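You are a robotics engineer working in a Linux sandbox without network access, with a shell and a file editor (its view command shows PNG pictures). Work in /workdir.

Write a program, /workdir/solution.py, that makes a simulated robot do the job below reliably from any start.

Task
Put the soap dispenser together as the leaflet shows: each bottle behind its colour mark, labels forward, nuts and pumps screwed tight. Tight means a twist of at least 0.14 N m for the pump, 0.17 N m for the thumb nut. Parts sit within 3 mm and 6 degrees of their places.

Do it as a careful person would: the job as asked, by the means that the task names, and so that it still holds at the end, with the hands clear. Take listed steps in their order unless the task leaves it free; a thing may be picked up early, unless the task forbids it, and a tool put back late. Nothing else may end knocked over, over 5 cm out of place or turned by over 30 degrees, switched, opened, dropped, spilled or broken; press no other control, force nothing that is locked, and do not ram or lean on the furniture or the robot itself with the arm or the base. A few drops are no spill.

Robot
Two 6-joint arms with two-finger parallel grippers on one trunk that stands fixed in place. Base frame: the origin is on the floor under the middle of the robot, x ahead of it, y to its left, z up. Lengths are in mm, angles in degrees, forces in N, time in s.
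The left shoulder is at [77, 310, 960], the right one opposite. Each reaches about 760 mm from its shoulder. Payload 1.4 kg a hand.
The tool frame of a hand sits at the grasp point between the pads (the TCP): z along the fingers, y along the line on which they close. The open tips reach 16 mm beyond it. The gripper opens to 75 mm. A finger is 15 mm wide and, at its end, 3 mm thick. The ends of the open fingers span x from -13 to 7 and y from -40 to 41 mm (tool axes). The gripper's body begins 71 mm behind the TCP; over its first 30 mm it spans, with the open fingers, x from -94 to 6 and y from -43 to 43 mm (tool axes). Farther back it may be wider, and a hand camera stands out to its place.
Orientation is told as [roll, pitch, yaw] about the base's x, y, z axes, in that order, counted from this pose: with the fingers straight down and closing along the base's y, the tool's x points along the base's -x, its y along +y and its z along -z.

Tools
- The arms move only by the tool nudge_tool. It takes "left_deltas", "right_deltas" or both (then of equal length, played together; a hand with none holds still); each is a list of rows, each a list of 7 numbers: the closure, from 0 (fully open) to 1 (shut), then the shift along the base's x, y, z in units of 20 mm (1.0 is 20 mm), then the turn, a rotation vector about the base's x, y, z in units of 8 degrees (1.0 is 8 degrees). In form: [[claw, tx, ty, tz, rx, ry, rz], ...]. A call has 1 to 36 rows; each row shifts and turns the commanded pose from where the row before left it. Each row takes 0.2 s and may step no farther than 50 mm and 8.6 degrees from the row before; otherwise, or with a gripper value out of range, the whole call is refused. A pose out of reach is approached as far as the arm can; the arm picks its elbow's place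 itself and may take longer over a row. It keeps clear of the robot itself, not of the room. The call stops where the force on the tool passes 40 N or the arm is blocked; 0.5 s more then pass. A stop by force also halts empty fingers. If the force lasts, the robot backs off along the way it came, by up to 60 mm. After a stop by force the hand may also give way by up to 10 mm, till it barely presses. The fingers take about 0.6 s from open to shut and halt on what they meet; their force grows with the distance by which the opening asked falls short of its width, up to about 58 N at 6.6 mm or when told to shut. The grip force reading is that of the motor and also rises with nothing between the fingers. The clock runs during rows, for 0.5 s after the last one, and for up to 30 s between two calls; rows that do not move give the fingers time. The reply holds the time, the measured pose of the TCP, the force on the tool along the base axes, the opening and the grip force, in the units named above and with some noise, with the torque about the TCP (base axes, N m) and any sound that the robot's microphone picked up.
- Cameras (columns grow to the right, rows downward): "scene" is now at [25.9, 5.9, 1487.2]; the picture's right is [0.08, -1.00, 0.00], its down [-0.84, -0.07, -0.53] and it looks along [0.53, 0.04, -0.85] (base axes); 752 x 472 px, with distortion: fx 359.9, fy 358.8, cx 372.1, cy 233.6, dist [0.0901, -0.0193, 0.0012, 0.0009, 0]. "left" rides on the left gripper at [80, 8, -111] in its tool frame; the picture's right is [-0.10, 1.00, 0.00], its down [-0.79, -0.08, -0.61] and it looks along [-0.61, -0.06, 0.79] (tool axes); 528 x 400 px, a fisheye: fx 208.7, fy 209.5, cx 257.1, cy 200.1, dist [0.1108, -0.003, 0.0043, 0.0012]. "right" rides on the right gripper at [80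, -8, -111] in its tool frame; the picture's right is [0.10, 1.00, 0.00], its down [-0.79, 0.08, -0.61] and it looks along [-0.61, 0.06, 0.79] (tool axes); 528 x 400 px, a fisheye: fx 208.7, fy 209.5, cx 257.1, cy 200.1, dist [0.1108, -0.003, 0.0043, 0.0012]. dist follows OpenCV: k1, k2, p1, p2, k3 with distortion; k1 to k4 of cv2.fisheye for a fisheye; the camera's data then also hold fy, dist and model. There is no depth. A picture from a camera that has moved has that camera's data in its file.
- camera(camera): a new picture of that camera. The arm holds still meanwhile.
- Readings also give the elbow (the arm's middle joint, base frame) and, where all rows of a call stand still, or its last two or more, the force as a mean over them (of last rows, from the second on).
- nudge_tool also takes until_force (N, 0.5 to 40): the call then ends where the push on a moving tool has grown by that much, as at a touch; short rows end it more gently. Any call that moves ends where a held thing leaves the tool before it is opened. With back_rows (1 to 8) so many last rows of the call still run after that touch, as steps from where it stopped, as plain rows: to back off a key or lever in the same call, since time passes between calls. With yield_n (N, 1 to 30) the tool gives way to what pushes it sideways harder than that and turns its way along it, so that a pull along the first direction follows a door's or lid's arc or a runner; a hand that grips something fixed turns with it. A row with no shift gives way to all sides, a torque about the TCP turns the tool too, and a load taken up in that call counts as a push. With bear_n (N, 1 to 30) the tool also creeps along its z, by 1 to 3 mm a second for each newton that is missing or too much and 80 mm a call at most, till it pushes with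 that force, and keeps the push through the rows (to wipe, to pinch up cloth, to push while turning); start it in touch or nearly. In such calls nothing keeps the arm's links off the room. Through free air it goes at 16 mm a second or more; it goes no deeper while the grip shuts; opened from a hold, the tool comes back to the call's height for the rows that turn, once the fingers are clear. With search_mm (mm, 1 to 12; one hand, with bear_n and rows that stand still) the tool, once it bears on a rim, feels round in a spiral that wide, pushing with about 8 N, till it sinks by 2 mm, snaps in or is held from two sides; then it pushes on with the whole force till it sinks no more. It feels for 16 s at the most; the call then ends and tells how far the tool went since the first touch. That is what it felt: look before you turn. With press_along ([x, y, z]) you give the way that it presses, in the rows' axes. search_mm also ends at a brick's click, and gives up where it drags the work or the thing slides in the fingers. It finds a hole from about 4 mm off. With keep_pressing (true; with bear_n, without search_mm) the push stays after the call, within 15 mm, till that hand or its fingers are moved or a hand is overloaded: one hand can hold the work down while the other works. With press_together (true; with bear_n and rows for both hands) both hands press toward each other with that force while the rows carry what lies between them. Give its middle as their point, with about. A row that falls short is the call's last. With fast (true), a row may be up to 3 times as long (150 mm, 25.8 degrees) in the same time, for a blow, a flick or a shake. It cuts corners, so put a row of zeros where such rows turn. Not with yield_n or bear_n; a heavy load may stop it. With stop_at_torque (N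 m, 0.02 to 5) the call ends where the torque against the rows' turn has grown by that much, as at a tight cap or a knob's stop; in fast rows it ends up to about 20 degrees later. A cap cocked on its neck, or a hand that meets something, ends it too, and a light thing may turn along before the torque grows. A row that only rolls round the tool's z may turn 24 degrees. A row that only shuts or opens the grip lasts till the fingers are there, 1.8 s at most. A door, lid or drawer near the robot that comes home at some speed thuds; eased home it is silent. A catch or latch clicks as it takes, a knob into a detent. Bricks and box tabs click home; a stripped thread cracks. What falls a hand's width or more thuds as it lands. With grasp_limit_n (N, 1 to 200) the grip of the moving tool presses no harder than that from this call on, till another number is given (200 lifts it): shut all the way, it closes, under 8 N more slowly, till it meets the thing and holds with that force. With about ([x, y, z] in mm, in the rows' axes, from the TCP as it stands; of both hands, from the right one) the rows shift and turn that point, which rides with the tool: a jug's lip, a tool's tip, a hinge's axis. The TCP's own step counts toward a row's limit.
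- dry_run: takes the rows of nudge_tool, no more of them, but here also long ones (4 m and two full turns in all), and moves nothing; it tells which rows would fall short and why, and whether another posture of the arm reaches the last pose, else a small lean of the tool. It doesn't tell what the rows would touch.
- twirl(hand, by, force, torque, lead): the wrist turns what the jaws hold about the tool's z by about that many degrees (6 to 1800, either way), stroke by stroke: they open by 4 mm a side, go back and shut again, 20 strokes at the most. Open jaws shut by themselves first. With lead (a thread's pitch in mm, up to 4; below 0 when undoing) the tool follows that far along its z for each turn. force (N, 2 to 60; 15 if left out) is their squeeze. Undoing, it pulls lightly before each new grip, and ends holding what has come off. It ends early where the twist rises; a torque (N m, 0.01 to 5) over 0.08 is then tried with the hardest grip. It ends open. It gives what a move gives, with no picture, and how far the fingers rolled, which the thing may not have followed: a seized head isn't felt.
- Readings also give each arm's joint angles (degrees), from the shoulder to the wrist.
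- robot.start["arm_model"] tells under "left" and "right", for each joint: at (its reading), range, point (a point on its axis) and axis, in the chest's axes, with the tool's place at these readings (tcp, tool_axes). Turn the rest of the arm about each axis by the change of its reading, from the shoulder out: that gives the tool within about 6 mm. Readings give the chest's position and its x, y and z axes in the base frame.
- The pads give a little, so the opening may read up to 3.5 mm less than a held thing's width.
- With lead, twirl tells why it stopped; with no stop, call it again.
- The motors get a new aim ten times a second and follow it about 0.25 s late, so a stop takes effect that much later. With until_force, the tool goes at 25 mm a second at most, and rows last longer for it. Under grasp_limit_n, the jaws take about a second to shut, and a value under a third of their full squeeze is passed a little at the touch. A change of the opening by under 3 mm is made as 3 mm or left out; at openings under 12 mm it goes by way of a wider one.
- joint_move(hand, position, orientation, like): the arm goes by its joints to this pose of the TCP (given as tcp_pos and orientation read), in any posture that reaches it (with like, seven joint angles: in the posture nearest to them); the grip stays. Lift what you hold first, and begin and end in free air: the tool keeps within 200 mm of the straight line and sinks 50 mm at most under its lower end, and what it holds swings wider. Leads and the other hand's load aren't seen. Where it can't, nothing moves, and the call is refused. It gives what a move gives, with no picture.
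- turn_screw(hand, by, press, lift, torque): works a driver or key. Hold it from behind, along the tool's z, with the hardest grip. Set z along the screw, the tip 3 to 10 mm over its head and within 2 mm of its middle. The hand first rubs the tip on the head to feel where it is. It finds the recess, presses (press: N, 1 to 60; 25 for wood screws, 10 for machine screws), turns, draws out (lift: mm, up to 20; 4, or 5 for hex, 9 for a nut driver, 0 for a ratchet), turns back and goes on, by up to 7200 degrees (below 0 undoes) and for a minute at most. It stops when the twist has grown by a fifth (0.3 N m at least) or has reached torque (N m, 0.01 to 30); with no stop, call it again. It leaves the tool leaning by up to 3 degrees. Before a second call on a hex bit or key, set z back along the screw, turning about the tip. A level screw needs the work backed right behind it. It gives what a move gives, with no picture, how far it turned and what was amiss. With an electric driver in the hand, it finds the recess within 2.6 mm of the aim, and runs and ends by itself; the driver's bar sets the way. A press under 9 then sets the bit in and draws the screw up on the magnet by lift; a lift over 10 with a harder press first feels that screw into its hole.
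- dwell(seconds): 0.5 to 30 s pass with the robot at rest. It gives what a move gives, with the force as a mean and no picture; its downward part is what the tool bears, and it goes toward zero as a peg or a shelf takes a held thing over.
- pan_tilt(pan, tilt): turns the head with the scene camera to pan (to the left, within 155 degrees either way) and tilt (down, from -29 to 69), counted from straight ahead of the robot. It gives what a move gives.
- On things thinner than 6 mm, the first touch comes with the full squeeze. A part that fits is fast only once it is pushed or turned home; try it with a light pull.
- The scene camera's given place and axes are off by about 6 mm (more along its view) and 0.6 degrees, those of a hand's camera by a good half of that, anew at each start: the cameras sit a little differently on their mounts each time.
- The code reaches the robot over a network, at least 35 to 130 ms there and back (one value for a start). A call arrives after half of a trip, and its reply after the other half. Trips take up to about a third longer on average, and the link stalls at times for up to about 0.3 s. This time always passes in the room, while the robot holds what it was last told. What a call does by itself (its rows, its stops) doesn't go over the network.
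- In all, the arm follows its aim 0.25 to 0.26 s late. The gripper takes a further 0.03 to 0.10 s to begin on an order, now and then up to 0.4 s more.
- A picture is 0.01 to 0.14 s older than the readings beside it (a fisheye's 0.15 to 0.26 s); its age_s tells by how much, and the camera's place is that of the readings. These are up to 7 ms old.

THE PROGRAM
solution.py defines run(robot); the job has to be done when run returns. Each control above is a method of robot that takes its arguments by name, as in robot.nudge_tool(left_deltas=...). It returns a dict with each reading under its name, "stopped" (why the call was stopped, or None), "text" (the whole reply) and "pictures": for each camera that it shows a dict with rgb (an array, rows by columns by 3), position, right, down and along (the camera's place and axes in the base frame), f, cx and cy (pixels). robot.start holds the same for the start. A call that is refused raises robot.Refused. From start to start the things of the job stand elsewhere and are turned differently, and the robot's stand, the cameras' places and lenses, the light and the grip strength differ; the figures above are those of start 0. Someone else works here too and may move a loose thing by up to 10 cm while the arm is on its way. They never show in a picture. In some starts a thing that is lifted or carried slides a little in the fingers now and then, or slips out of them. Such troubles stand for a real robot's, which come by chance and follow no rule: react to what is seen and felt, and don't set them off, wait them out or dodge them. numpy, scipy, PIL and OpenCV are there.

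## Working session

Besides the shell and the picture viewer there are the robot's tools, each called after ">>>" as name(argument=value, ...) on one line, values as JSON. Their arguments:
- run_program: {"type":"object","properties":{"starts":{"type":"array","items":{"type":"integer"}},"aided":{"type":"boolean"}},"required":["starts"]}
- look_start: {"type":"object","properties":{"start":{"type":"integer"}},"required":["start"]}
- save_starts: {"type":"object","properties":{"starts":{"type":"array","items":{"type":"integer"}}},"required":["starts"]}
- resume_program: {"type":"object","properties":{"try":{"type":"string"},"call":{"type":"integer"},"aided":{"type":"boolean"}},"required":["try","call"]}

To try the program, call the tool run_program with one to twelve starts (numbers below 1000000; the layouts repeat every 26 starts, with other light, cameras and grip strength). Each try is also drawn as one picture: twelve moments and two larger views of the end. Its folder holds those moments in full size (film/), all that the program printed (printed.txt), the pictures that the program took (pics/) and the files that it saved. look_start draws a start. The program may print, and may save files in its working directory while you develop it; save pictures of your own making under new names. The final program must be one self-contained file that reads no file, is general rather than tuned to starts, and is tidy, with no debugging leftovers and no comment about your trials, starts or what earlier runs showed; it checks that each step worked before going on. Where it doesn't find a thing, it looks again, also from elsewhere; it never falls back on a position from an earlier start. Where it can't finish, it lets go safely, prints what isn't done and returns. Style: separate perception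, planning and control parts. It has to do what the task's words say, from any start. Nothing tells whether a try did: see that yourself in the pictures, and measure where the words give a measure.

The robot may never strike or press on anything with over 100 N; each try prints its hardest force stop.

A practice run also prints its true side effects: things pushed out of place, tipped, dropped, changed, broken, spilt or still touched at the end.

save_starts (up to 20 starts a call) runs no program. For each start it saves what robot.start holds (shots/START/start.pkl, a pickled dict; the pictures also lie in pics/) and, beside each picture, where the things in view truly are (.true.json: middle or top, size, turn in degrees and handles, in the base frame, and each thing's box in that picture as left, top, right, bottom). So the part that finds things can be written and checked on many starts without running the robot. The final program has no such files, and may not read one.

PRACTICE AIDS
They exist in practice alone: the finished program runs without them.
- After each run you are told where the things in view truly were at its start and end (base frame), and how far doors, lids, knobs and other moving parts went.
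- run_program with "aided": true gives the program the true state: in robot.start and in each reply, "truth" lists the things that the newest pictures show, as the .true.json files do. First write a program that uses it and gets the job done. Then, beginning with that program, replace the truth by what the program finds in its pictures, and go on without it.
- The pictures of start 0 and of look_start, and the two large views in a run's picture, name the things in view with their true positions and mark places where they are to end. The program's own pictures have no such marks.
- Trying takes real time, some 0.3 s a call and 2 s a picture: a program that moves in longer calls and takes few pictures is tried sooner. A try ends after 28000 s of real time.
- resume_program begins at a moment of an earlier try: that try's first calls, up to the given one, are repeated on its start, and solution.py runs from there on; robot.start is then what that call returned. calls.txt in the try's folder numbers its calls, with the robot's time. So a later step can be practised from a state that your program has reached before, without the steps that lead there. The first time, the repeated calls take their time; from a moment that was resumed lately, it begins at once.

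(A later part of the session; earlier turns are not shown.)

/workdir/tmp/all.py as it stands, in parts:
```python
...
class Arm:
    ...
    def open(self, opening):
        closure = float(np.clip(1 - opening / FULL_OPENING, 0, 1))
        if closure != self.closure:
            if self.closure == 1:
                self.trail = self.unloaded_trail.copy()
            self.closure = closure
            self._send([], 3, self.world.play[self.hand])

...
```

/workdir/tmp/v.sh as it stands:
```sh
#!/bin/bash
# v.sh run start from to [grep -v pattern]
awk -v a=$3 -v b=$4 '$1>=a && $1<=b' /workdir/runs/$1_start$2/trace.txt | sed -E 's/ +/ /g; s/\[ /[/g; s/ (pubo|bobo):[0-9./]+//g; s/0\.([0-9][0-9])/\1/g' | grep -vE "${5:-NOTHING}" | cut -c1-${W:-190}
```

>>> run_program(starts=[53,54,57,58,62,63], aided=true)

```text
start 53: the program ran to its end; ended at 837 s after 406 calls; force stops 0; side effects: none; picture: runs/035_start53/film.png
truly, at the start (base frame, mm): dispenser holder middle [429.0, 134.0, 798.0], turned -12.0 degrees; shampoo refill bottle middle [555.0, 401.0, 806.0], turned -81.0 degrees; conditioner refill bottle middle [479.0, 502.0, 806.0], turned -75.0 degrees; body wash refill bottle middle [444.0, 401.0, 806.0], turned -31.0 degrees; lock plate middle [413.0, -109.0, 763.0], turned 1.0 degrees; drip pan middle [351.0, 350.0, 757.0], turned 112.0 degrees; pump middle [559.0, -101.0, 813.0], turned -89.0 degrees; pump middle [560.0, -171.0, 813.0], turned -89.0 degrees; pump middle [561.0, -241.0, 813.0], turned -89.0 degrees; thumb nut middle [351.0, -220.0, 756.0], turned -89.0 degrees; thumb nut middle [480.0, -223.0, 756.0], turned 111.0 degrees; note block middle [308.0, 635.0, 780.0], turned -86.0 degrees; bottle board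 middle [443.0, 439.0, 744.0], turned -81.0 degrees; steel cup middle [308.0, 730.0, 777.0], turned -90.0 degrees; green caddy middle [485.0, 680.0, 772.0], turned -90.0 degrees; pump board middle [450.0, -173.0, 780.0], turned -89.0 degrees
truly, at the end (base frame, mm): dispenser holder middle [368.0, 78.0, 798.0], turned -79.0 degrees; shampoo refill bottle middle [379.0, 138.0, 809.0], turned -79.0 degrees; conditioner refill bottle middle [390.0, 83.0, 809.0], turned -79.0 degrees; body wash refill bottle middle [401.0, 28.0, 809.0], turned -78.0 degrees; lock plate middle [390.0, 84.0, 845.0], turned 101.0 degrees; drip pan middle [351.0, 350.0, 757.0], turned 112.0 degrees; pump middle [388.0, 78.0, 849.0], turned -17.0 degrees; pump middle [378.0, 133.0, 849.0], turned -8.0 degrees; thumb nut middle [351.0, -220.0, 756.0], turned -89.0 degrees; thumb nut middle [480.0, -223.0, 756.0], turned 111.0 degrees; note block middle [308.0, 635.0, 780.0], turned -86.0 degrees; steel cup middle [308.0, 730.0, 777.0], turned -90.0 degrees; pump board middle [450.0, -173.0, 780.0], turned -89.0 degrees; bottle board middle [443.0, 439.0, 744.0], turned -81.0 degrees; green caddy middle [485.0, 680.0, 772.0], turned -90.0 degrees; leaflet middle [784.0, 150.0, 873.0], turned -84.0 degrees
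Could not put the lock plate on: it does not lie on the posts.
The dispenser is put together.

start 54: the program ran to its end; ended at 697 s after 329 calls; force stops 0; side effects: none; picture: runs/035_start54/film.png
truly, at the start (base frame, mm): dispenser holder middle [488.0, 132.0, 798.0], turned -49.0 degrees; shampoo refill bottle middle [555.0, 378.0, 806.0], turned -90.0 degrees; conditioner refill bottle middle [510.0, 488.0, 806.0], turned -90.0 degrees; body wash refill bottle middle [450.0, 378.0, 806.0], turned -90.0 degrees; lock plate middle [403.0, -86.0, 763.0], turned 2.0 degrees; drip pan middle [341.0, 449.0, 757.0], turned -52.0 degrees; pump middle [549.0, -77.0, 813.0], turned -88.0 degrees; pump middle [551.0, -147.0, 813.0], turned -88.0 degrees; pump middle [553.0, -217.0, 813.0], turned -88.0 degrees; thumb nut middle [342.0, -198.0, 756.0], turned -88.0 degrees; thumb nut middle [448.0, -180.0, 756.0], turned -81.0 degrees; note block middle [308.0, 635.0, 780.0], turned -86.0 degrees; pump board middle [441.0, -150.0, 780.0], turned -88.0 degrees; bottle board middle [450.0, 433.0, 744.0], turned -90.0 degrees; steel cup middle [308.0, 730.0, 777.0], turned -90.0 degrees; green caddy middle [485.0, 680.0, 772.0], turned -90.0 degrees
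truly, at the end (base frame, mm): dispenser holder middle [390.0, 64.0, 798.0], turned 1.0 degrees; shampoo refill bottle middle [333.0, 85.0, 809.0], turned 3.0 degrees; conditioner refill bottle middle [390.0, 87.0, 809.0], turned 2.0 degrees; body wash refill bottle middle [446.0, 88.0, 809.0], turned 1.0 degrees; lock plate middle [390.0, 87.0, 845.0], turned 1.0 degrees; drip pan middle [341.0, 449.0, 757.0], turned -52.0 degrees; pump middle [549.0, -77.0, 813.0], turned -88.0 degrees; pump middle [388.0, 82.0, 849.0], turned -21.0 degrees; pump middle [445.0, 83.0, 849.0], turned -9.0 degrees; thumb nut middle [342.0, -198.0, 756.0], turned -88.0 degrees; thumb nut middle [448.0, -180.0, 756.0], turned -81.0 degrees; note block middle [308.0, 635.0, 780.0], turned -86.0 degrees; steel cup middle [308.0, 730.0, 777.0], turned -90.0 degrees; pump board middle [441.0, -150.0, 780.0], turned -88.0 degrees; bottle board middle [450.0, 433.0, 744.0], turned -90.0 degrees; green caddy middle [485.0, 680.0, 772.0], turned -90.0 degrees
The dispenser is put together.

start 57: the program ran to its end; ended at 741 s after 346 calls; force stops 0; side effects: none; picture: runs/035_start57/film.png
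truly, at the start (base frame, mm): dispenser holder middle [374.0, 150.0, 798.0], turned 18.0 degrees; shampoo refill bottle middle [505.0, 444.0, 806.0], turned -87.0 degrees; conditioner refill bottle middle [452.0, 530.0, 806.0], turned -151.0 degrees; body wash refill bottle middle [405.0, 422.0, 806.0], turned -152.0 degrees; lock plate middle [355.0, -71.0, 763.0], turned 1.0 degrees; drip pan middle [290.0, 454.0, 757.0], turned 67.0 degrees; pump middle [500.0, -64.0, 813.0], turned -89.0 degrees; pump middle [501.0, -134.0, 813.0], turned -89.0 degrees; pump middle [503.0, -204.0, 813.0], turned -89.0 degrees; thumb nut middle [293.0, -182.0, 756.0], turned -89.0 degrees; thumb nut middle [393.0, -189.0, 756.0], turned 67.0 degrees; pump board middle [392.0, -135.0, 780.0], turned -89.0 degrees; bottle board middle [397.0, 493.0, 744.0], turned -87.0 degrees
truly, at the end (base frame, mm): dispenser holder middle [339.0, 103.0, 798.0], turned 6.0 degrees; shampoo refill bottle middle [281.0, 120.0, 809.0], turned 5.0 degrees; conditioner refill bottle middle [338.0, 126.0, 809.0], turned 6.0 degrees; body wash refill bottle middle [393.0, 131.0, 809.0], turned 6.0 degrees; lock plate middle [337.0, 126.0, 845.0], turned 6.0 degrees; drip pan middle [290.0, 454.0, 757.0], turned 67.0 degrees; pump middle [500.0, -64.0, 813.0], turned -89.0 degrees; pump middle [391.0, 126.0, 848.0], turned -28.0 degrees; pump middle [334.0, 121.0, 849.0], turned -36.0 degrees; thumb nut middle [293.0, -182.0, 756.0], turned -89.0 degrees; thumb nut middle [393.0, -190.0, 756.0], turned 67.0 degrees; note block middle [258.0, 685.0, 780.0], turned -86.0 degrees; pump board middle [392.0, -136.0, 780.0], turned -89.0 degrees; steel cup middle [258.0, 780.0, 777.0], turned -90.0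 degrees; bottle board middle [397.0, 493.0, 744.0], turned -87.0 degrees; green caddy middle [435.0, 730.0, 772.0], turned -90.0 degrees
The dispenser is put together.

start 58: the program ran to its end; ended at 773 s after 373 calls; force stops 0; side effects: none; picture: runs/035_start58/film.png
truly, at the start (base frame, mm): dispenser holder middle [444.0, 137.0, 798.0], turned 175.0 degrees; shampoo refill bottle middle [487.0, 295.0, 806.0], turned -91.0 degrees; conditioner refill bottle middle [445.0, 406.0, 806.0], turned -91.0 degrees; body wash refill bottle middle [382.0, 297.0, 806.0], turned -91.0 degrees; lock plate middle [362.0, -69.0, 763.0], turned 5.0 degrees; drip pan middle [293.0, 418.0, 757.0], turned -89.0 degrees; pump middle [507.0, -53.0, 813.0], turned -85.0 degrees; pump middle [513.0, -122.0, 813.0], turned -85.0 degrees; pump middle [518.0, -192.0, 813.0], turned -85.0 degrees; thumb nut middle [344.0, -194.0, 756.0], turned -162.0 degrees; thumb nut middle [387.0, -178.0, 756.0], turned -85.0 degrees; pump board middle [404.0, -131.0, 780.0], turned -85.0 degrees; bottle board middle [383.0, 352.0, 744.0], turned -91.0 degrees
truly, at the end (base frame, mm): dispenser holder middle [378.0, 120.0, 798.0], turned 174.0 degrees; shampoo refill bottle middle [432.0, 93.0, 809.0], turned 174.0 degrees; conditioner refill bottle middle [376.0, 99.0, 809.0], turned 174.0 degrees; body wash refill bottle middle [319.0, 104.0, 809.0], turned 174.0 degrees; lock plate middle [375.0, 99.0, 845.0], turned -6.0 degrees; drip pan middle [293.0, 418.0, 757.0], turned -89.0 degrees; pump middle [507.0, -53.0, 813.0], turned -85.0 degrees; pump middle [429.0, 88.0, 849.0], turned -28.0 degrees; pump middle [374.0, 94.0, 849.0], turned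 -28.0 degrees; thumb nut middle [344.0, -194.0, 756.0], turned -162.0 degrees; thumb nut middle [387.0, -178.0, 756.0], turned -85.0 degrees; note block middle [258.0, 585.0, 780.0], turned -86.0 degrees; steel cup middle [258.0, 680.0, 777.0], turned -90.0 degrees; pump board middle [403.0, -131.0, 780.0], turned -85.0 degrees; bottle board middle [383.0, 352.0, 744.0], turned -91.0 degrees; green caddy middle [435.0, 630.0, 772.0], turned -90.0 degrees
The dispenser is put together.

start 62: the program ran to its end; ended at 766 s after 366 calls; force stops 0; side effects: none; picture: runs/035_start62/film.png
truly, at the start (base frame, mm): dispenser holder middle [424.0, 174.0, 798.0], turned 28.0 degrees; shampoo refill bottle middle [553.0, 381.0, 806.0], turned -92.0 degrees; conditioner refill bottle middle [511.0, 492.0, 806.0], turned -92.0 degrees; body wash refill bottle middle [448.0, 384.0, 806.0], turned -92.0 degrees; lock plate middle [395.0, -109.0, 763.0], turned 6.0 degrees; drip pan middle [358.0, 536.0, 757.0], turned 166.0 degrees; pump middle [539.0, -90.0, 813.0], turned -84.0 degrees; pump middle [546.0, -159.0, 813.0], turned -84.0 degrees; pump middle [553.0, -229.0, 813.0], turned -84.0 degrees; thumb nut middle [379.0, -219.0, 756.0], turned 140.0 degrees; thumb nut middle [471.0, -224.0, 756.0], turned -15.0 degrees; note block middle [308.0, 635.0, 780.0], turned -86.0 degrees; bottle board middle [450.0, 439.0, 744.0], turned -92.0 degrees; steel cup middle [308.0, 730.0, 777.0], turned -90.0 degrees; green caddy middle [485.0, 680.0, 772.0], turned -90.0 degrees; pump board middle [437.0, -170.0, 780.0], turned -84.0 degrees
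truly, at the end (base frame, mm): dispenser holder middle [367.0, 87.0, 798.0], turned 3.0 degrees; shampoo refill bottle middle [310.0, 106.0, 809.0], turned 4.0 degrees; conditioner refill bottle middle [366.0, 110.0, 809.0], turned 3.0 degrees; body wash refill bottle middle [422.0, 112.0, 809.0], turned 3.0 degrees; lock plate middle [366.0, 110.0, 845.0], turned 3.0 degrees; drip pan middle [358.0, 536.0, 757.0], turned 166.0 degrees; pump middle [420.0, 107.0, 849.0], turned -17.0 degrees; pump middle [364.0, 104.0, 849.0], turned -20.0 degrees; thumb nut middle [379.0, -219.0, 756.0], turned 140.0 degrees; note block middle [308.0, 635.0, 780.0], turned -86.0 degrees; steel cup middle [308.0, 730.0, 777.0], turned -90.0 degrees; pump board middle [437.0, -170.0, 780.0], turned -84.0 degrees; green caddy middle [485.0, 680.0, 772.0], turned -90.0 degrees; bottle board middle [450.0, 439.0, 744.0], turned -92.0 degrees; leaflet middle [780.0, 192.0, 873.0], turned -83.0 degrees
Could not stand the holder within reach: the holder is not where it was.
Could not put the lock plate on: it does not lie on the posts.
The dispenser is put together.

start 63: the program ran to its end; ended at 824 s after 401 calls; force stops 0; side effects: none; picture: runs/035_start63/film.png
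truly, at the start (base frame, mm): dispenser holder middle [484.0, 7.0, 798.0], turned -76.0 degrees; shampoo refill bottle middle [509.0, 284.0, 806.0], turned -88.0 degrees; conditioner refill bottle middle [460.0, 392.0, 806.0], turned -88.0 degrees; body wash refill bottle middle [422.0, 272.0, 806.0], turned 117.0 degrees; lock plate middle [363.0, -198.0, 763.0], turned -4.0 degrees; drip pan middle [310.0, 246.0, 757.0], turned 125.0 degrees; pump middle [508.0, -203.0, 813.0], turned -94.0 degrees; pump middle [504.0, -273.0, 813.0], turned -94.0 degrees; pump middle [499.0, -343.0, 813.0], turned -94.0 degrees; thumb nut middle [291.0, -303.0, 756.0], turned -94.0 degrees; thumb nut middle [371.0, -309.0, 756.0], turned -94.0 degrees; note block middle [258.0, 535.0, 780.0], turned -86.0 degrees; pump board middle [394.0, -265.0, 780.0], turned -94.0 degrees; bottle board middle [402.0, 335.0, 744.0], turned -88.0 degrees; green caddy middle [435.0, 580.0, 772.0], turned -90.0 degrees; steel cup middle [258.0, 630.0, 777.0], turned -90.0 degrees
truly, at the end (base frame, mm): dispenser holder middle [315.0, 34.0, 798.0], turned -83.0 degrees; shampoo refill bottle middle [330.0, 93.0, 809.0], turned -83.0 degrees; conditioner refill bottle middle [337.0, 37.0, 809.0], turned -83.0 degrees; body wash refill bottle middle [344.0, -18.0, 809.0], turned -83.0 degrees; lock plate middle [336.0, 37.0, 845.0], turned 97.0 degrees; drip pan middle [310.0, 246.0, 757.0], turned 125.0 degrees; pump middle [337.0, 31.0, 849.0], turned -5.0 degrees; pump middle [329.0, 88.0, 848.0], turned -5.0 degrees; pump middle [499.0, -343.0, 813.0], turned -94.0 degrees; thumb nut middle [291.0, -303.0, 756.0], turned -94.0 degrees; thumb nut middle [371.0, -309.0, 756.0], turned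 -94.0 degrees; note block middle [258.0, 535.0, 780.0], turned -86.0 degrees; steel cup middle [258.0, 630.0, 777.0], turned -90.0 degrees; green caddy middle [435.0, 580.0, 772.0], turned -90.0 degrees; pump board middle [394.0, -265.0, 780.0], turned -94.0 degrees; bottle board middle [402.0, 335.0, 744.0], turned -88.0 degrees
The dispenser is put together.
```

```bash
cd /workdir; for s in 53 54 57 58 62 63; do echo "-- $s"; grep -E "RESULT|TROUBLE" runs/035_start$s/trace.txt | sed -E 's/ +/ /g' | cut -c1-170; done
```

```text
-- 53
 143 339 TROUBLE in fit_plate it does not lie on the posts
 205 468 RESULT 0 [-0. -0.] calls 10 T(-52.1 20.3 109 y70 t0) err(1.9 -0.6 0.1 y-0 l1) grip [ 6.1 -0.2 20.2 96.5 -123.7 -22.9]
 214 484 RESULT 1 [ 0.9 -0.6] calls 7 T(-52.1 20.3 109 y71 t0) err(1.7 -0.2 0.2 y-1 l1) grip [ 5.8 -0.2 20.5 96.8 -124. -22.5]
 225 503 RESULT 2 [ 0.3 -1. ] calls 9 T(-52.9 21.5 109 y71 t1) err(1.2 -0.4 0.6 y-1 l0) grip [ 5.8 -0.2 20.5 97.1 -123.9 -22.5]
 234 519 RESULT 3 [-1. 0.4] calls 7 T(-52.1 20.3 109 y70 t1) err(1.2 0.2 0.3 y-0 l1) grip [ 5.6 -0.1 20.6 97.6 -124.4 -21.9]
 243 535 RESULT 4 [0.2 0.4] calls 7 T(-53.9 21.7 109 y71 t2) err(2.5 -0.7 1.2 y-1 l0) grip [ 5.7 -0.3 19.9 97.6 -124.7 -22. ]
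 253 553 RESULT 5 [-0.4 -1.5] calls 8 T(-53.9 21.7 109 y71 t2) err(2.2 -0.4 0.8 y-1 l0) grip [ 5.7 -0.3 20.4 97.2 -124.1 -22.8]
 263 572 RESULT 6 [1.4 0.6] calls 8 T(-52.9 21.5 109 y71 t2) err(1.5 -0.1 0.8 y-1 l0) grip [ 5.7 -0.3 20.4 97. -123.8 -23.1]
 296 636 RESULT 0 [ 0. -0.] calls 12 T(2.0 21.0 109 y69 t1) err(2.0 0.4 0.4 y1 l0) grip [ 5.8 -0.3 20.4 114.9 -113.1 -24.9]
 308 658 RESULT 1 [0.3 1.3] calls 10 T(2.0 21.0 109 y69 t1) err(2.2 0.6 0.6 y1 l0) grip [ 5.9 -0.2 20.4 115. -112.7 -25.1]
 320 680 RESULT 2 [-0.4 0.3] calls 10 T(2.0 21.0 109 y69 t1) err(2.3 0.3 0.4 y1 l0) grip [ 6. -0.3 20.5 114.3 -112.8 -25.5]
 343 723 RESULT 3 [0.5 0.1] calls 21 T(2.0 21.0 109 y68 t2) err(1.7 0.5 0.1 y2 l0) grip [ 6.6 -0.1 20. 111.7 -111.1 -27.9]
 371 775 RESULT 4 [ 1.3 -0.6] calls 26 T(2.0 21.0 109 y63 t2) err(0.6 1.0 -0.0 y7 l1) grip [ 7. 0. 19.3 109.9 -110. -29.3]
 382 794 RESULT 5 [0.9 0.4] calls 9 T(2.0 21.0 109 y63 t2) err(0.9 0.8 0.2 y7 l1) grip [ 7.3 -0. 18.8 110. -110.2 -29.4]
 402 831 RESULT 6 [1.1 1.3] calls 18 T(2.0 21.0 109 y62 t2) err(0.9 0.9 -0.3 y8 l1) grip [ 7.7 -0.1 18.7 109.3 -109.1 -30.5]
-- 54
 164 383 RESULT 0 [-0. 0.] calls 7 T(56.4 20.0 109 y-11 t2) err(-0.0 -1.0 -0.1 y1 l0) grip [ 6.2 -0.2 20. 91.7 -119.6 -28.1]
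 173 399 RESULT 1 [-0.3 -0.9] calls 7 T(55.3 18.0 108 y-11 t0) err(0.0 -1.6 0.6 y1 l1) grip [ 6. -0.2 20.1 92.6 -120.7 -27.3]
 182 415 RESULT 2 [-0.5 1.2] calls 7 T(55.3 17.0 109 y-12 t0) err(-0.4 -1.0 -0.1 y1 l0) grip [ 6. -0.3 20.1 92.9 -120.3 -27.5]
 196 443 RESULT 3 [-1.4 0.7] calls 12 T(55.3 18.0 109 y-11 t1) err(0.2 -0.9 0.1 y1 l0) grip [ 5.7 -0.3 20.2 93.8 -120.7 -27. ]
 206 462 RESULT 4 [1.1 0.5] calls 8 T(56.3 19.0 109 y-11 t1) err(-0.6 -2.0 -0.2 y1 l0) grip [ 5.7 -0.3 20.3 94.3 -121. -26.7]
 216 480 RESULT 5 [-0.9 -1.3] calls 8 T(55.3 18.0 109 y-10 t0) err(-0.2 -2.1 -0.1 y-0 l0) grip [ 5.7 -0.3 20.1 95.1 -120.9 -26.6]
 227 500 RESULT 6 [-0.3 1.1] calls 9 T(56.3 19.0 109 y-10 t1) err(-0.6 -2.0 -0.1 y-0 l0) grip [ 5.5 -0.3 20.4 95.4 -120.8 -26.8]
 260 565 RESULT 0 [0. 0.] calls 11 T(-0.7 19.0 109 y-19 t1) err(-0.3 -1.1 -0.2 y-1 l0) grip [ 7.3 -0.2 22.7 112.6 -114. -25.6]
 279 603 RESULT 1 [ 1.3 -1.4] calls 17 T(-0.7 18.0 109 y-20 t1) err(-0.0 -0.8 -0.1 y0 l1) grip [ 6.9 -0.2 22.6 114.1 -115. -23.4]
 287 616 RESULT 2 [1.1 1.2] calls 6 T(-0.7 18.0 109 y-20 t1) err(-0.9 -0.9 -0.3 y0 l1) grip [ 6.5 -0.2 22.5 114.5 -115.8 -22.7]
 296 634 RESULT 3 [-1.5 -0.5] calls 7 T(-0.7 19.0 109 y-20 t1) err(-0.5 -1.0 0.0 y0 l1) grip [ 6.4 -0.2 22.4 114.4 -116.1 -22.6]
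 305 651 RESULT 4 [-1. 0.9] calls 7 T(-0.7 19.0 109 y-21 t2) err(-0.2 -0.7 0.2 y1 l0) grip [ 6.3 -0.2 22.4 114.7 -116.4 -22. ]
 316 673 RESULT 5 [ 0.2 -0.2] calls 9 T(-1.7 19.0 109 y-21 t1) err(0.1 -1.5 -0.1 y1 l1) grip [ 6.3 -0.1 22.3 115. -116.4 -21.6]
 325 690 RESULT 6 [-0.9 0. ] calls 7 T(-1.7 19.0 109 y-22 t1) err(0.3 -0.8 0.0 y2 l0) grip [ 6.2 -0.1 22.5 115.3 -116.1 -21.7]
-- 57
 177 427 RESULT 0 [-0. 0.] calls 10 T(55.3 19.3 109 y-33 t1) err(-1.1 -1.0 0.3 y3 l0) grip [ 4.8 -0.3 20.4 111.7 -110.6 -28.9]
 192 455 RESULT 1 [ 0.2 -1. ] calls 13 T(54.2 18.4 109 y-34 t1) err(-0.2 -0.3 0.2 y4 l0) grip [ 4.3 -0.2 20.7 112.6 -112. -27.2]
 201 471 RESULT 2 [ 0.9 -0.4] calls 7 T(54.2 18.4 109 y-34 t1) err(-0.5 -0.6 0.2 y4 l1) grip [ 4. -0.3 20.7 113.6 -112.6 -26.1]
 215 498 RESULT 3 [-0.4 0.9] calls 12 T(54.3 19.4 109 y-34 t1) err(-0.4 -0.7 0.3 y4 l1) grip [ 4. -0.2 20.7 114.8 -112.2 -25.6]
 226 519 RESULT 4 [ 1.3 -0.6] calls 9 T(54.3 19.4 109 y-34 t1) err(-0.1 -1.4 0.3 y4 l0) grip [ 3.9 -0.2 20.7 115. -111.4 -26.1]
 235 535 RESULT 5 [0.6 0. ] calls 7 T(54.3 19.4 109 y-34 t2) err(-0.1 -0.9 0.5 y4 l0) grip [ 3.9 -0.2 20.6 115.7 -111.3 -25.9]
 247 557 RESULT 6 [ 0.2 -1.2] calls 10 T(54.2 18.4 109 y-34 t1) err(-0.8 -1.1 0.3 y4 l1) grip [ 3.9 -0.2 20.5 116.8 -110.6 -26. ]
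 277 613 RESULT 0 [ 0. -0.] calls 10 T(-1.9 20.3 109 y-41 t1) err(-0.5 -1.2 0.1 y1 l0) grip [ 4.5 -0.1 21.9 114.2 -114. -23.7]
 286 629 RESULT 1 [ 1. -1.4] calls 7 T(-2.0 19.3 109 y-41 t1) err(-0.3 -0.4 0.0 y1 l0) grip [ 4.4 -0. 22.1 114.2 -114.4 -23.3]
 296 647 RESULT 2 [0.1 0.8] calls 8 T(-1.9 20.3 109 y-42 t1) err(-0.4 -1.0 0.2 y2 l0) grip [ 4.3 0. 22.3 114.4 -114.3 -23.2]
 309 673 RESULT 3 [0.1 1.3] calls 11 T(-1.9 20.3 109 y-41 t1) err(-0.5 -0.9 -0.0 y1 l1) grip [ 4.2 -0. 22.4 115. -115.2 -22. ]
 324 703 RESULT 4 [-0.6 -1. ] calls 13 T(-1.9 20.3 109 y-41 t2) err(-0.7 -0.5 0.1 y1 l1) grip [ 4.2 0. 22.5 114.7 -115.2 -22.3]
 333 719 RESULT 5 [-1.2 -1.2] calls 7 T(-1.9 20.3 109 y-42 t1) err(-0.4 -0.8 -0.0 y2 l1) grip [ 4. 0. 22.7 115.1 -115.5 -21.9]
 342 735 RESULT 6 [0.3 0.5] calls 7 T(-1.9 20.3 109 y-42 t1) err(-0.8 -0.9 0.0 y2 l1) grip [ 3.9 -0. 22.7 115.2 -115.9 -21.3]
-- 58
 181 414 RESULT 0 [-0. 0.] calls 10 T(-54.9 24.4 109 y158 t2) err(-0.5 0.7 0.2 y2 l0) grip [ 6.4 -0.2 20.8 114.2 -107.1 -31.2]
 192 434 RESULT 1 [ 0.1 -0.7] calls 9 T(-54.9 24.4 109 y158 t1) err(0.1 1.1 0.1 y2 l1) grip [ 6.3 -0.2 20.9 114.8 -106.6 -31.5]
 214 477 RESULT 2 [1. 0.1] calls 20 T(-54.9 24.4 109 y156 t1) err(0.1 1.9 0.4 y4 l0) grip [ 6.7 -0.2 21.1 115.7 -104.9 -32.4]
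 226 499 RESULT 3 [-0.3 -0.2] calls 10 T(-54.9 24.4 109 y157 t2) err(-0.1 1.0 0.5 y3 l0) grip [ 6.6 -0.2 21.2 117. -104. -32.6]
 245 534 RESULT 4 [1.2 0.3] calls 17 T(-54.9 24.4 109 y157 t2) err(-0.6 0.8 0.2 y3 l1) grip [ 6.7 -0.1 21.2 117.3 -102.1 -33.5]
 259 561 RESULT 5 [-0.8 0.9] calls 12 T(-53.8 23.5 109 y157 t2) err(-0.5 1.8 0.4 y3 l1) grip [ 6.6 -0.1 21.2 118.5 -102. -33.2]
 271 584 RESULT 6 [ 0.1 -0.6] calls 10 T(-54.9 24.4 109 y158 t2) err(-0.2 0.7 0.3 y2 l1) grip [ 6.7 -0.1 21.3 119. -101. -33.8]
 300 639 RESULT 0 [-0. -0.] calls 9 T(1.5 24.3 109 y157 t2) err(-0.5 0.8 0.3 y3 l0) grip [ 6.1 -0. 22. 120.1 -107.9 -25.8]
 313 664 RESULT 1 [ 0.7 -1.4] calls 11 T(1.5 24.3 109 y158 t2) err(-0.7 1.0 0.5 y2 l0) grip [ 6.3 -0. 21.9 120.5 -106.8 -26.6]
 327 691 RESULT 2 [ 0.1 -1.3] calls 12 T(1.3 26.3 109 y158 t0) err(-0.0 0.8 -0.1 y2 l1) grip [ 6.3 -0.1 22.1 121.1 -106.7 -26.3]
 336 707 RESULT 3 [-0.9 -1.3] calls 7 T(1.3 26.3 109 y157 t1) err(0.1 0.7 -0.1 y2 l0) grip [ 6.3 -0.1 22. 121.2 -106.1 -26.5]
 347 727 RESULT 4 [0.3 0.7] calls 9 T(1.5 24.3 109 y158 t2) err(-0.2 1.1 0.3 y2 l0) grip [ 6.3 -0.1 22.1 121.7 -105.5 -27. ]
 358 748 RESULT 5 [-0.8 0. ] calls 9 T(2.4 25.4 109 y157 t1) err(-0.7 1.4 0.1 y2 l1) grip [ 6.5 -0.1 21.8 122.2 -105. -26.8]
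 368 766 RESULT 6 [-0.4 -0.6] calls 8 T(1.5 24.3 109 y158 t2) err(0.1 1.6 0.8 y2 l1) grip [ 6.8 0. 21.1 122.2 -104.2 -27.4]
-- 62
 29 101 TROUBLE in see the holder is not where it was
 161 384 TROUBLE in fit_plate it does not lie on the posts
 194 456 RESULT 0 [0. 0.] calls 11 T(55.0 17.1 109 y-21 t0) err(-0.4 -0.3 -0.4 y1 l0) grip [ 7.6 -0.3 21.1 112. -110.1 -30. ]
 205 477 RESULT 1 [ 0.6 -1.3] calls 9 T(55.0 18.1 109 y-20 t2) err(-0.2 0.4 -0.0 y-0 l0) grip [ 7.6 -0.3 21. 111.9 -109.5 -30.6]
 215 495 RESULT 2 [0.8 0.7] calls 8 T(55.1 19.1 109 y-20 t2) err(-0.0 -0.6 0.2 y0 l0) grip [ 7.7 -0.2 20.7 111.8 -109. -30.9]
 228 519 RESULT 3 [ 1.1 -0.4] calls 11 T(55.0 18.1 109 y-20 t1) err(-0.4 0.2 0.0 y0 l1) grip [ 7.9 -0.2 20.7 112. -108.2 -31.5]
 237 535 RESULT 4 [-0.4 0.1] calls 7 T(55.1 19.1 109 y-20 t2) err(0.2 0.0 -0.0 y-0 l1) grip [ 8. -0.2 20.7 111.9 -107.6 -31.9]
 249 556 RESULT 5 [ 1.3 -0.5] calls 10 T(55.1 19.1 109 y-21 t2) err(-0.0 -1.8 0.8 y1 l3) grip [ 9. -0.2 19.5 109.3 -104.8 -35.7]
 269 592 RESULT 6 [1.3 1.3] calls 18 T(55.1 19.1 109 y-20 t2) err(-0.1 -0.2 0.1 y0 l0) grip [ 8.5 -0.1 20.4 111.1 -106.2 -33.2]
 299 647 RESULT 0 [0. 0.] calls 7 T(-1.0 19.1 109 y-23 t2) err(0.3 -0.5 0.3 y3 l0) grip [ 5.8 -0.2 21.5 113.8 -114. -24.7]
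 310 666 RESULT 1 [0.7 1. ] calls 9 T(-1.0 20.1 109 y-23 t2) err(-0.2 -1.6 0.6 y3 l0) grip [ 5.9 -0.2 21.2 114.9 -113.9 -24.2]
 321 687 RESULT 2 [-0.7 -0.7] calls 9 T(-2.0 19.1 109 y-23 t2) err(0.6 -0.6 0.5 y3 l1) grip [ 6.1 -0.2 21.2 114.6 -113.3 -24.9]
 334 710 RESULT 3 [0.6 0.3] calls 11 T(-1.0 19.1 109 y-23 t1) err(-0.2 -1.2 0.3 y3 l1) grip [ 6.4 -0.2 21.2 114.6 -111.6 -26.5]
 343 726 RESULT 4 [-1. -1.] calls 7 T(-2.0 19.1 109 y-23 t2) err(0.5 -0.6 0.1 y3 l0) grip [ 6.4 -0.2 21.2 114.9 -110.9 -27. ]
 352 741 RESULT 5 [ 0.2 -0.6] calls 7 T(-1.0 20.1 109 y-23 t2) err(-0.2 -1.2 0.2 y3 l0) grip [ 6.3 -0.2 21.3 115.1 -110.3 -27.7]
 362 760 RESULT 6 [0.1 1. ] calls 8 T(-1.0 20.1 109 y-23 t2) err(0.2 -0.9 -0.1 y3 l0) grip [ 6.2 -0.2 21.6 115.2 -109.7 -28.4]
-- 63
 171 400 RESULT 0 [0. 0.] calls 17 T(-52.8 21.6 109 y78 t1) err(0.9 0.1 -0.0 y2 l0) grip [ 6.8 -0. 22.4 121.4 -109.6 -22.9]
 183 422 RESULT 1 [-0.9 -0.9] calls 10 T(-51.9 20.5 109 y78 t1) err(0.6 0.9 0.0 y2 l0) grip [ 6.5 -0. 22.6 122. -109.7 -22.4]
 205 462 RESULT 2 [ 1.2 -1.3] calls 20 T(-52.8 21.6 109 y78 t1) err(1.2 0.1 0.1 y2 l0) grip [ 6.7 0.1 22.3 121.8 -107.7 -24. ]
 218 487 RESULT 3 [0.1 1.1] calls 11 T(-52.9 20.6 109 y78 t1) err(0.6 0.9 0.1 y2 l0) grip [ 6.6 0. 22.2 122.2 -107.5 -24.1]
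 253 551 RESULT 4 [ 1.2 -0.8] calls 33 T(-52.9 20.6 109 y78 t2) err(0.7 0.8 0.2 y2 l0) grip [ 6.9 0.1 22. 122.3 -104.5 -26.8]
 263 569 RESULT 5 [-0.3 1.4] calls 8 T(-52.9 20.6 109 y78 t2) err(0.2 0.1 0.2 y2 l0) grip [ 6.8 0.1 22.2 122.2 -103.4 -27.8]
 281 602 RESULT 6 [ 1.1 -0.2] calls 16 T(-51.9 20.5 109 y78 t0) err(1.6 0.6 -0.2 y2 l0) grip [ 7.6 0.1 21.5 120.8 -101.3 -30.4]
 310 660 RESULT 0 [-0. -0.] calls 7 T(3.6 20.7 109 y77 t1) err(0.7 0.8 -0.1 y3 l0) grip [ 4.2 0. 21.7 117.7 -119.7 -15.6]
 319 676 RESULT 1 [ 0.9 -0.7] calls 7 T(3.6 20.7 109 y77 t0) err(1.6 0.6 -0.6 y3 l0) grip [ 4.3 -0. 21.9 117.5 -119.5 -16.1]
 346 725 RESULT 2 [ 0.9 -1.2] calls 25 T(3.7 21.7 109 y77 t1) err(0.6 -0.1 -0.4 y3 l0) grip [ 4.1 0. 21.7 117.6 -119. -16.6]
 358 747 RESULT 3 [-0.2 1. ] calls 10 T(4.5 20.6 109 y78 t1) err(0.5 0.8 -0.2 y2 l0) grip [ 4.3 0. 21.6 118. -118.3 -16.9]
 368 765 RESULT 4 [-0.9 -0.6] calls 8 T(2.6 20.8 109 y78 t1) err(1.1 0.3 0.1 y2 l0) grip [ 4.4 0.1 21.4 117.6 -117.3 -18.3]
 380 787 RESULT 5 [-0.5 -0.9] calls 10 T(5.7 21.5 109 y78 t0) err(0.2 -0.1 -0.6 y2 l1) grip [ 4.5 0.1 21.4 117.9 -116.6 -18.5]
 397 818 RESULT 6 [1.3 0.2] calls 15 T(4.7 21.6 109 y78 t1) err(0.1 0.0 -0.3 y2 l0) grip [ 4.6 0.1 21.3 118.1 -115.9 -18.7]
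```

```bash
cd /workdir; cat > tmp/t.py <<'EOF'
import re,glob
import numpy as np
rows=[]
for d in sorted(glob.glob('/workdir/runs/035_start*')):
    L=open(d+'/trace.txt').read().split('\n');cur=None
    for l in L:
        if ' TRIAL ' in l: cur=[np.array(re.findall(r'-?\d+\.\d*',l.split('TRIAL')[1]),float),0,0]
        elif cur and ' line_up ' in l: cur[1]+=1
        elif cur and 'settle miss' in l: cur[2]+=1
        elif cur and ' RESULT ' in l: rows.append((d[-2:],*cur));cur=None
print(len(rows),sum(r[2]==1 for r in rows),np.mean([r[3]/r[2] for r in rows]))
for r in rows:
    if r[2]>1: print(r)
EOF
python3 tmp/t.py; W=200 tmp/v.sh 035 63 218 253 | cut -c1-170
```

```text
84 71 2.369047619047619
('53', array([0.5, 0.1]), 2, 6)
('53', array([ 1.3, -0.6]), 3, 5)
('53', array([1.1, 1.3]), 2, 4)
('54', array([ 1.3, -1.4]), 2, 4)
('58', array([1. , 0.1]), 2, 6)
('58', array([1.2, 0.3]), 2, 4)
('62', array([1.3, 1.3]), 2, 4)
('63', array([0., 0.]), 2, 3)
('63', array([ 1.2, -1.3]), 2, 5)
('63', array([ 1.2, -0.8]), 4, 6)
('63', array([ 1.1, -0.2]), 2, 3)
('63', array([ 0.9, -1.2]), 3, 4)
('63', array([1.3, 0.2]), 2, 2)
 218 487 see r holder:85/11/85 plate:74/38/67 pan:67/17/62 fipu:56/59/54 orbo:72/10/65 whbo:74/64/65
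 218 487 first pump on right T(-52.9 20.6 109 y78 t1) err(0.6 0.9 0.1 y2 l0) grip [6.6 0. 22.2 122.2 -107.5 -24.1] 
 218 487 RESULT 3 [0.1 1.1] calls 11 T(-52.9 20.6 109 y78 t1) err(0.6 0.9 0.1 y2 l0) grip [6.6 0. 22.2 122.2 -107.5 -24.1]
 220 491 slide miss [-0.5 -0.5 -2.3] [0.2 -0. 0.4] F [-1.2 -0.2 -1.7]
 220 491 TRIAL 4 [1.2 -0.8]
 220 491 hook_on right first pump
 220 491 line_up right first pump 1.2 first pump holder
 221 494 settle miss [-0.4 0.5 -1.9] [-0.2 -0. 0. ]
 222 494 see r holder:85/11/84 plate:78/42/74 pan:74/17/64 fipu:60/57/57 orbo:63/16/56 grbo:80/16/74 whbo:79/61/76
 222 494 first pump on right T(-48.7 22.1 121 y78 t8) err(0.2 0.2 0.0 y2 l8) grip [6.6 0. 22.2 122.3 -107.5 -24.2] 
 223 497 slide miss [1.7 -0.3 6.5] [0.2 -0.3 0.1] F [1.6 0.7 6. ]
 224 498 slide miss [1.2 -4.5 8.1] [-0.1 0. -0.5] F [-3.8 -6.4 2.3]
 225 501 slide miss [1.7 1.5 9.9] [1.7 -0.6 0.3] F [-3.2 -5.4 2. ]
 226 502 slide miss [2.4 3. 18.1] [1.6 -0.5 0.2] F [0. -0.3 9.9]
 227 502 see r holder:85/16/85 plate:78/40/77 pan:70/23/51 fipu:61/59/56 orbo:75/22/75 whbo:78/65/75
 227 502 first pump on right T(-54.4 24.8 119 y78 t1) err(0.9 0.0 -0.2 y2 l1) grip [6.8 0.1 22.1 122.1 -106.7 -24.9] 
 228 506 slide miss [-1.7 0.1 1.4] [0.2 0. 0.5] F [-2. -1.8 -2.1]
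 228 506 line_up right first pump 1.2 first pump holder
 229 508 settle miss [-0.4 1.8 0.8] [0.5 -0.2 0.2]
 230 511 settle miss [0.6 -0.1 1. ] [0.5 -0.1 0.3]
 231 511 see r holder:84/15/79 plate:80/43/78 pan:74/19/63 fipu:58/59/54 orbo:75/18/70 grbo:80/14/71 whbo:82/58/81
 231 511 first pump on right T(-48.5 23.1 124 y78 t8) err(0.7 0.2 -0.1 y2 l8) grip [7. 0.1 22. 122.1 -106.3 -25.3] 
 232 514 slide miss [-0.3 -1.6 5.4] [0. -0. 0.] F [-1.8 -1.4 5. ]
 233 515 slide miss [-0.5 -6.1 6.6] [-0.4 0.3 -0.4] F [-1.8 -6.4 3.5]
 234 518 slide miss [0.1 -0.5 10.3] [0.9 0.2 -0.1] F [-4.5 -5.4 3. ]
 235 520 slide miss [0.9 0.6 18.5] [1. -0. -0.4] F [1.7 0.2 11.8]
 236 520 see r holder:85/16/84 plate:75/41/64 pan:70/25/50 fipu:62/59/61 orbo:76/17/75 whbo:72/64/65
 236 520 first pump on right T(-52.6 22.6 119 y78 t0) err(1.6 -0.2 -0.1 y2 l1) grip [6.9 0.1 22. 122.5 -106.3 -25. ] 
 237 523 slide miss [1.6 -0.9 3.3] [0.6 -0.4 -0.2] F [-1.2 -0.6 -1.9]
 237 523 line_up right first pump 1.2 first pump holder
 238 526 settle miss [0.5 0.4 0.2] [0. 0.1 -0.1]
 239 526 see r holder:84/15/80 plate:76/42/66 pan:72/19/44 fipu:59/60/58 orbo:78/17/71 grbo:60/16/51 whbo:80/58/78
 239 526 first pump on right T(-48.5 23.1 123 y78 t7) err(0.8 -0.1 -0.1 y2 l7) grip [7. 0.1 21.9 122.4 -105.8 -25.5] 
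 240 528 slide miss [1.9 0.3 6.1] [0.4 0.3 0.1] F [1.5 0.9 8.3]
 241 530 slide miss [1.7 -5.4 7.2] [0.2 0.5 -0.6] F [-4.5 -6.5 3.7]
 242 532 slide miss [1. -1.3 10.1] [1. -0.2 -0.4] F [-3.6 -4.9 3.9]
 243 534 slide miss [1.3 0. 18.5] [0.9 -0.1 -0.3] F [-0.4 -2.1 9.2]
 244 534 see r holder:85/16/84 plate:76/41/72 pan:73/23/64 fipu:61/60/59 orbo:74/16/73 whbo:77/65/75
 244 534 first pump on right T(-50.5 23.3 119 y78 t0) err(0.8 0.3 -0.0 y2 l1) grip [6.9 0.1 22. 122.5 -105.7 -25.3] 
 245 537 slide miss [1.9 -2.8 0.4] [0.2 -0.1 -0.3] F [-1.9 -1.9 -1.8]
 245 537 line_up right first pump 1.2 first pump holder
 246 540 settle miss [0.4 0.9 -2.2] [-0.2 0.3 0.1]
 247 543 settle miss [-1.1 0. 1.2] [-0.1 0.1 0.3]
 248 543 see r holder:83/15/79 plate:76/43/68 pan:75/19/58 fipu:58/60/57 orbo:80/18/80 grbo:55/14/41 whbo:78/59/76
 248 543 first pump on right T(-49.8 21.2 124 y79 t7) err(1.8 -0.1 -0.2 y1 l8) grip [6.9 0.1 22. 122.6 -105.5 -25.6] 
 249 545 slide miss [0.4 0.3 4.9] [0.4 0. -0. ] F [1.5 0.4 6.4]
 250 547 slide miss [0. -5.1 6.1] [-0.3 0.3 -0.5] F [-4.3 -6.3 1.8]
 251 549 slide miss [-0.4 0.8 1.2] [0.7 0.2 0.1] F [-4.2 -4.9 -1.3]
 252 551 slide miss [0.1 2.1 9.2] [0.7 0.1 -0.1] F [0.4 1.2 9.6]
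 253 551 see r holder:83/15/78 plate:72/39/65 pan:75/20/62 fipu:57/60/53 orbo:73/10/70 whbo:75/60/67
 253 551 first pump on right T(-52.9 20.6 109 y78 t2) err(0.7 0.8 0.2 y2 l0) grip [6.9 0.1 22. 122.3 -104.5 -26.8] 
 253 551 RESULT 4 [1.2 -0.8] calls 33 T(-52.9 20.6 109 y78 t2) err(0.7 0.8 0.2 y2 l0) grip [6.9 0.1 22. 122.3 -104.5 -26.8]
```

```bash
cd /workdir; W=200 tmp/v.sh 035 62 13 45; echo; W=200 tmp/v.sh 035 62 150 170
```

```text
 13 69 see l holder:73/42/66 pan:85/88/85 orbo:76/93/75 grbo:74/1.00/73 whbo:72/1.00/68
 13 69 holder on None T(424.0 174.0 798 y28 t0) err(-8.2 -4.7 0.0 y0 l0) 
 13 69 == done find the parts T(424.0 174.0 798 y28 t0) err(-8.2 -4.7 0.0 y0 l0) | holder T(424.0 174.0 798 y28 t0) err(-8.2 -4.7 0.0 y0 l0)
 13 69 == stand the holder within reach
 13 69 plan holder left w 5.0 tilt 0.0 at take 0.0 at place 0.0 rating 0.0 cost 0 0s
 13 69 drag
 13 69 grip holder
 14 71 travel left
 16 78 see l holder:73/94/70
 16 78 holder on None T(424.0 174.0 798 y28 t0) err(-7.6 -4.3 0.0 y0 l0) 
 16 78 line_up left left 1.8 holder
 17 81 settle miss [1.3 -0.7 0.7] [0.2 -0.2 0. ]
 18 81 see l holder:71/91/68
 18 81 holder on None T(424.0 174.0 798 y28 t0) err(-7.5 -4.2 0.0 y0 l0) 
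 19 84 slide miss [-0.7 -1.3 0.7] [0.1 -0.4 -0.2] F [1. 0.2 2. ]
 19 84 shut_on left holder 200
 20 85 opening 6.6
 21 87 slide miss [-2.7 -0. -21.5] [-0.3 0.7 -0.1] F [-1.2 2. -13.7]
 22 91 slide miss [-6.5 21.4 -20.3] [3.5 1.5 4.4] F [-3.4 6.5 -3.3]
 23 92 slide miss [-11.7 15.1 -10.5] [3.1 2.4 3.3] F [-2.4 3.8 0.2]
 24 94 slide miss [-16.9 21.8 -10.6] [3.9 3. 4.6] F [-3.7 8.1 -0.2]
 25 96 slide miss [0.9 -0.5 12.3] [0.3 -0.6 1.6] F [3.2 -2.8 4.8]
 25 96 let_go left holder
 29 101 see l !holder:31/95/19 plate:73/10/63
 29 101 holder on None T(379.0 94.0 798 y2 t0) err(-6.5 -16.4 0.0 y-1 l0) 
 29 101 TROUBLE in see the holder is not where it was
 29 101 clear
 33 113 see s holder:74/1.00/74 plate:87/1.00/87 pan:86/1.00/86 fipu:70/96/64 sepu:70/96/65 thpu:67/95/62 orbo:78/1.00/75 grbo:76/1.00/72 whbo:70/1.00/66 finu:80/1.00/76 senu:74/1.00/74
 33 113 holder on None T(379.0 94.0 798 y2 t0) err(-7.2 -5.3 0.0 y-0 l0) 
 33 113 lose holder
 33 113 search holder T(379.0 94.0 798 y2 t0) err(-7.2 -4.8 0.0 y-0 l0)
 33 113 see s plate:87/1.00/87 pan:86/1.00/86 fipu:70/96/64 sepu:70/96/65 thpu:67/95/61 orbo:78/1.00/75 grbo:75/1.00/71 whbo:70/1.00/66 finu:80/1.00/75 senu:74/1.00/74 holder:74/1.00/74
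 33 113 holder on None T(379.0 94.0 798 y2 t0) err(-7.2 -4.8 0.0 y-0 l0) 
 33 113 plan holder left w 5.0 tilt 0.0 at take 0.0 at place 0.0 rating 0.0 cost 0 0s
 33 113 drag
 33 113 grip holder
 33 113 travel left
 36 131 see l holder:74/94/71
 36 131 holder on None T(379.0 94.0 798 y2 t0) err(-6.7 -5.3 0.0 y-0 l0) 
 36 131 line_up left left 1.8 holder
 37 134 settle miss [-1.1 -0.6 -0.9] [-0.2 -0.1 -0.1]
 38 134 see l holder:73/91/71
 38 134 holder on None T(379.0 94.0 798 y2 t0) err(-6.7 -5.3 0.0 y-0 l0) 
 39 136 slide miss [-2. -0.6 0.9] [0. -0.1 -0.3] F [0. 0.1 2.8]
 39 136 shut_on left holder 200
 40 138 opening 6.4
 41 140 slide miss [-1.9 1.1 -21.3] [-0.1 0.6 -0.1] F [1.3 -1.6 -14. ]
 42 141 slide miss [1.9 4.9 -21.1] [0.1 0.6 0.9] F [5.8 -1.2 -11.1]
 43 143 slide miss [-0.6 7. -21.1] [0.4 0.8 1.6] F [0.3 4.1 -9.3]
 44 145 slide miss [1.4 -0.6 2.1] [0.3 0.5 0.2] F [1.4 -3. 6.7]
 44 145 let_go left holder

 150 361 see r plate:78/81/77 pan:75/64/75 fipu:74/96/68 sepu:69/96/63 thpu:74/95/69 finu:55/1.00/45 senu:75/1.00/73 holder:85/15/82
 150 361 plate on right T(1.1 21.0 131 y0 t1) err(-1.2 0.6 0.2 y0 l0) grip [0.5 -0.2 12.1 0. -165.3 -0.1] 
 151 365 slide miss [-0.2 -0.2 0.3] [0.2 -0. -0. ] F [3.7 5.7 -0.6]
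 152 365 see r plate:72/64/69 pan:74/63/74 fipu:75/96/71 sepu:72/96/68 thpu:70/96/67 orbo:72/40/65 grbo:78/34/76 whbo:84/40/83 finu:56/1.00/46 senu:74/76/67 holder:83/15/78
 152 365 plate on right T(0.2 22.0 119 y0 t0) err(-1.1 0.1 0.4 y0 l0) grip [0.5 -0.2 12.2 0.1 -165.5 0.1] 
 153 368 slide miss [-1.6 0.7 3.4] [-0.1 0.2 0.1] F [3.2 3.9 7.1]
 154 368 see r plate:71/63/65 pan:68/58/61 fipu:68/94/64 sepu:73/96/67 thpu:60/96/59 orbo:77/55/71 grbo:69/42/65 whbo:64/47/53 finu:58/1.00/51 senu:68/66/62 holder:79/18/73
 154 368 plate on right T(0.2 22.0 109 y0 t0) err(-0.8 0.3 -0.2 y-0 l0) grip [0.4 -0.2 12.5 0.2 -165.8 0.1] 
 154 368 let_go right plate holder
 158 374 see r plate:68/72/55 pan:73/70/72 fipu:74/96/70 sepu:69/95/63 thpu:68/95/66 orbo:61/71/54 grbo:79/57/75 whbo:76/58/72 finu:52/1.00/40 senu:78/1.00/78 holder:76/20/60
 158 374 plate on holder T(0.2 22.0 105 y0 t0) err(-0.7 0.6 1.8 y-0 l3) 
 158 374 travel right
 161 384 see r plate:66/70/62 pan:73/1.00/70 orbo:75/29/74 grbo:78/59/76 whbo:77/67/75 holder:73/62/70
 161 384 plate on holder T(0.2 22.0 105 y0 t0) err(-0.7 0.1 1.1 y-1 l2) 
 161 384 TROUBLE in fit_plate it does not lie on the posts
 161 384 clear
 165 397 see s plate:78/82/78 pan:86/1.00/86 fipu:68/96/63 sepu:70/96/65 thpu:66/95/61 orbo:79/69/76 grbo:76/68/75 whbo:79/62/77 finu:81/1.00/77 senu:75/1.00/73 holder:71/57/71
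 165 397 plate on holder T(0.2 22.0 105 y0 t0) err(-0.7 0.1 1.1 y-1 l1) 
 165 397 see s plate:78/82/78 pan:86/1.00/86 fipu:68/96/63 sepu:70/96/65 thpu:66/95/61 orbo:79/69/77 grbo:76/68/75 whbo:79/62/77 finu:81/1.00/77 senu:75/1.00/73 holder:71/57/71
 165 397 plate on holder T(0.2 22.0 105 y0 t0) err(-0.7 0.1 1.1 y-0 l1) 
 165 397 == done put the lock plate on T(0.2 22.0 105 y0 t0) err(-0.6 0.0 0.0 y-0 l0) | holder T(367.0 87.0 798 y3 t0) err(-6.4 -4.9 0.0 y-0 l0)
 165 397 == screw the first pump on
 165 397 plan first pump right w 29.6 tilt 30.0 at take 30.0 at place 30.0 rating -4.5 cost 33 0s
 165 397 take first pump
 165 397 grip first pump
 166 400 travel right
 169 409 see r fipu:74/96/73 sepu:75/95/73 thpu:74/94/73 finu:86/13/86 holder:75/24/67
 169 409 first pump on None T(162.5 -185.8 73 y-87 t0) err(0.1 0.8 0.3 y1 l0) 
 169 409 line_up right right 1.8 first pump
 170 412 settle miss [-0.3 -0.3 2.1] [0.2 -0.2 -0.2]
```

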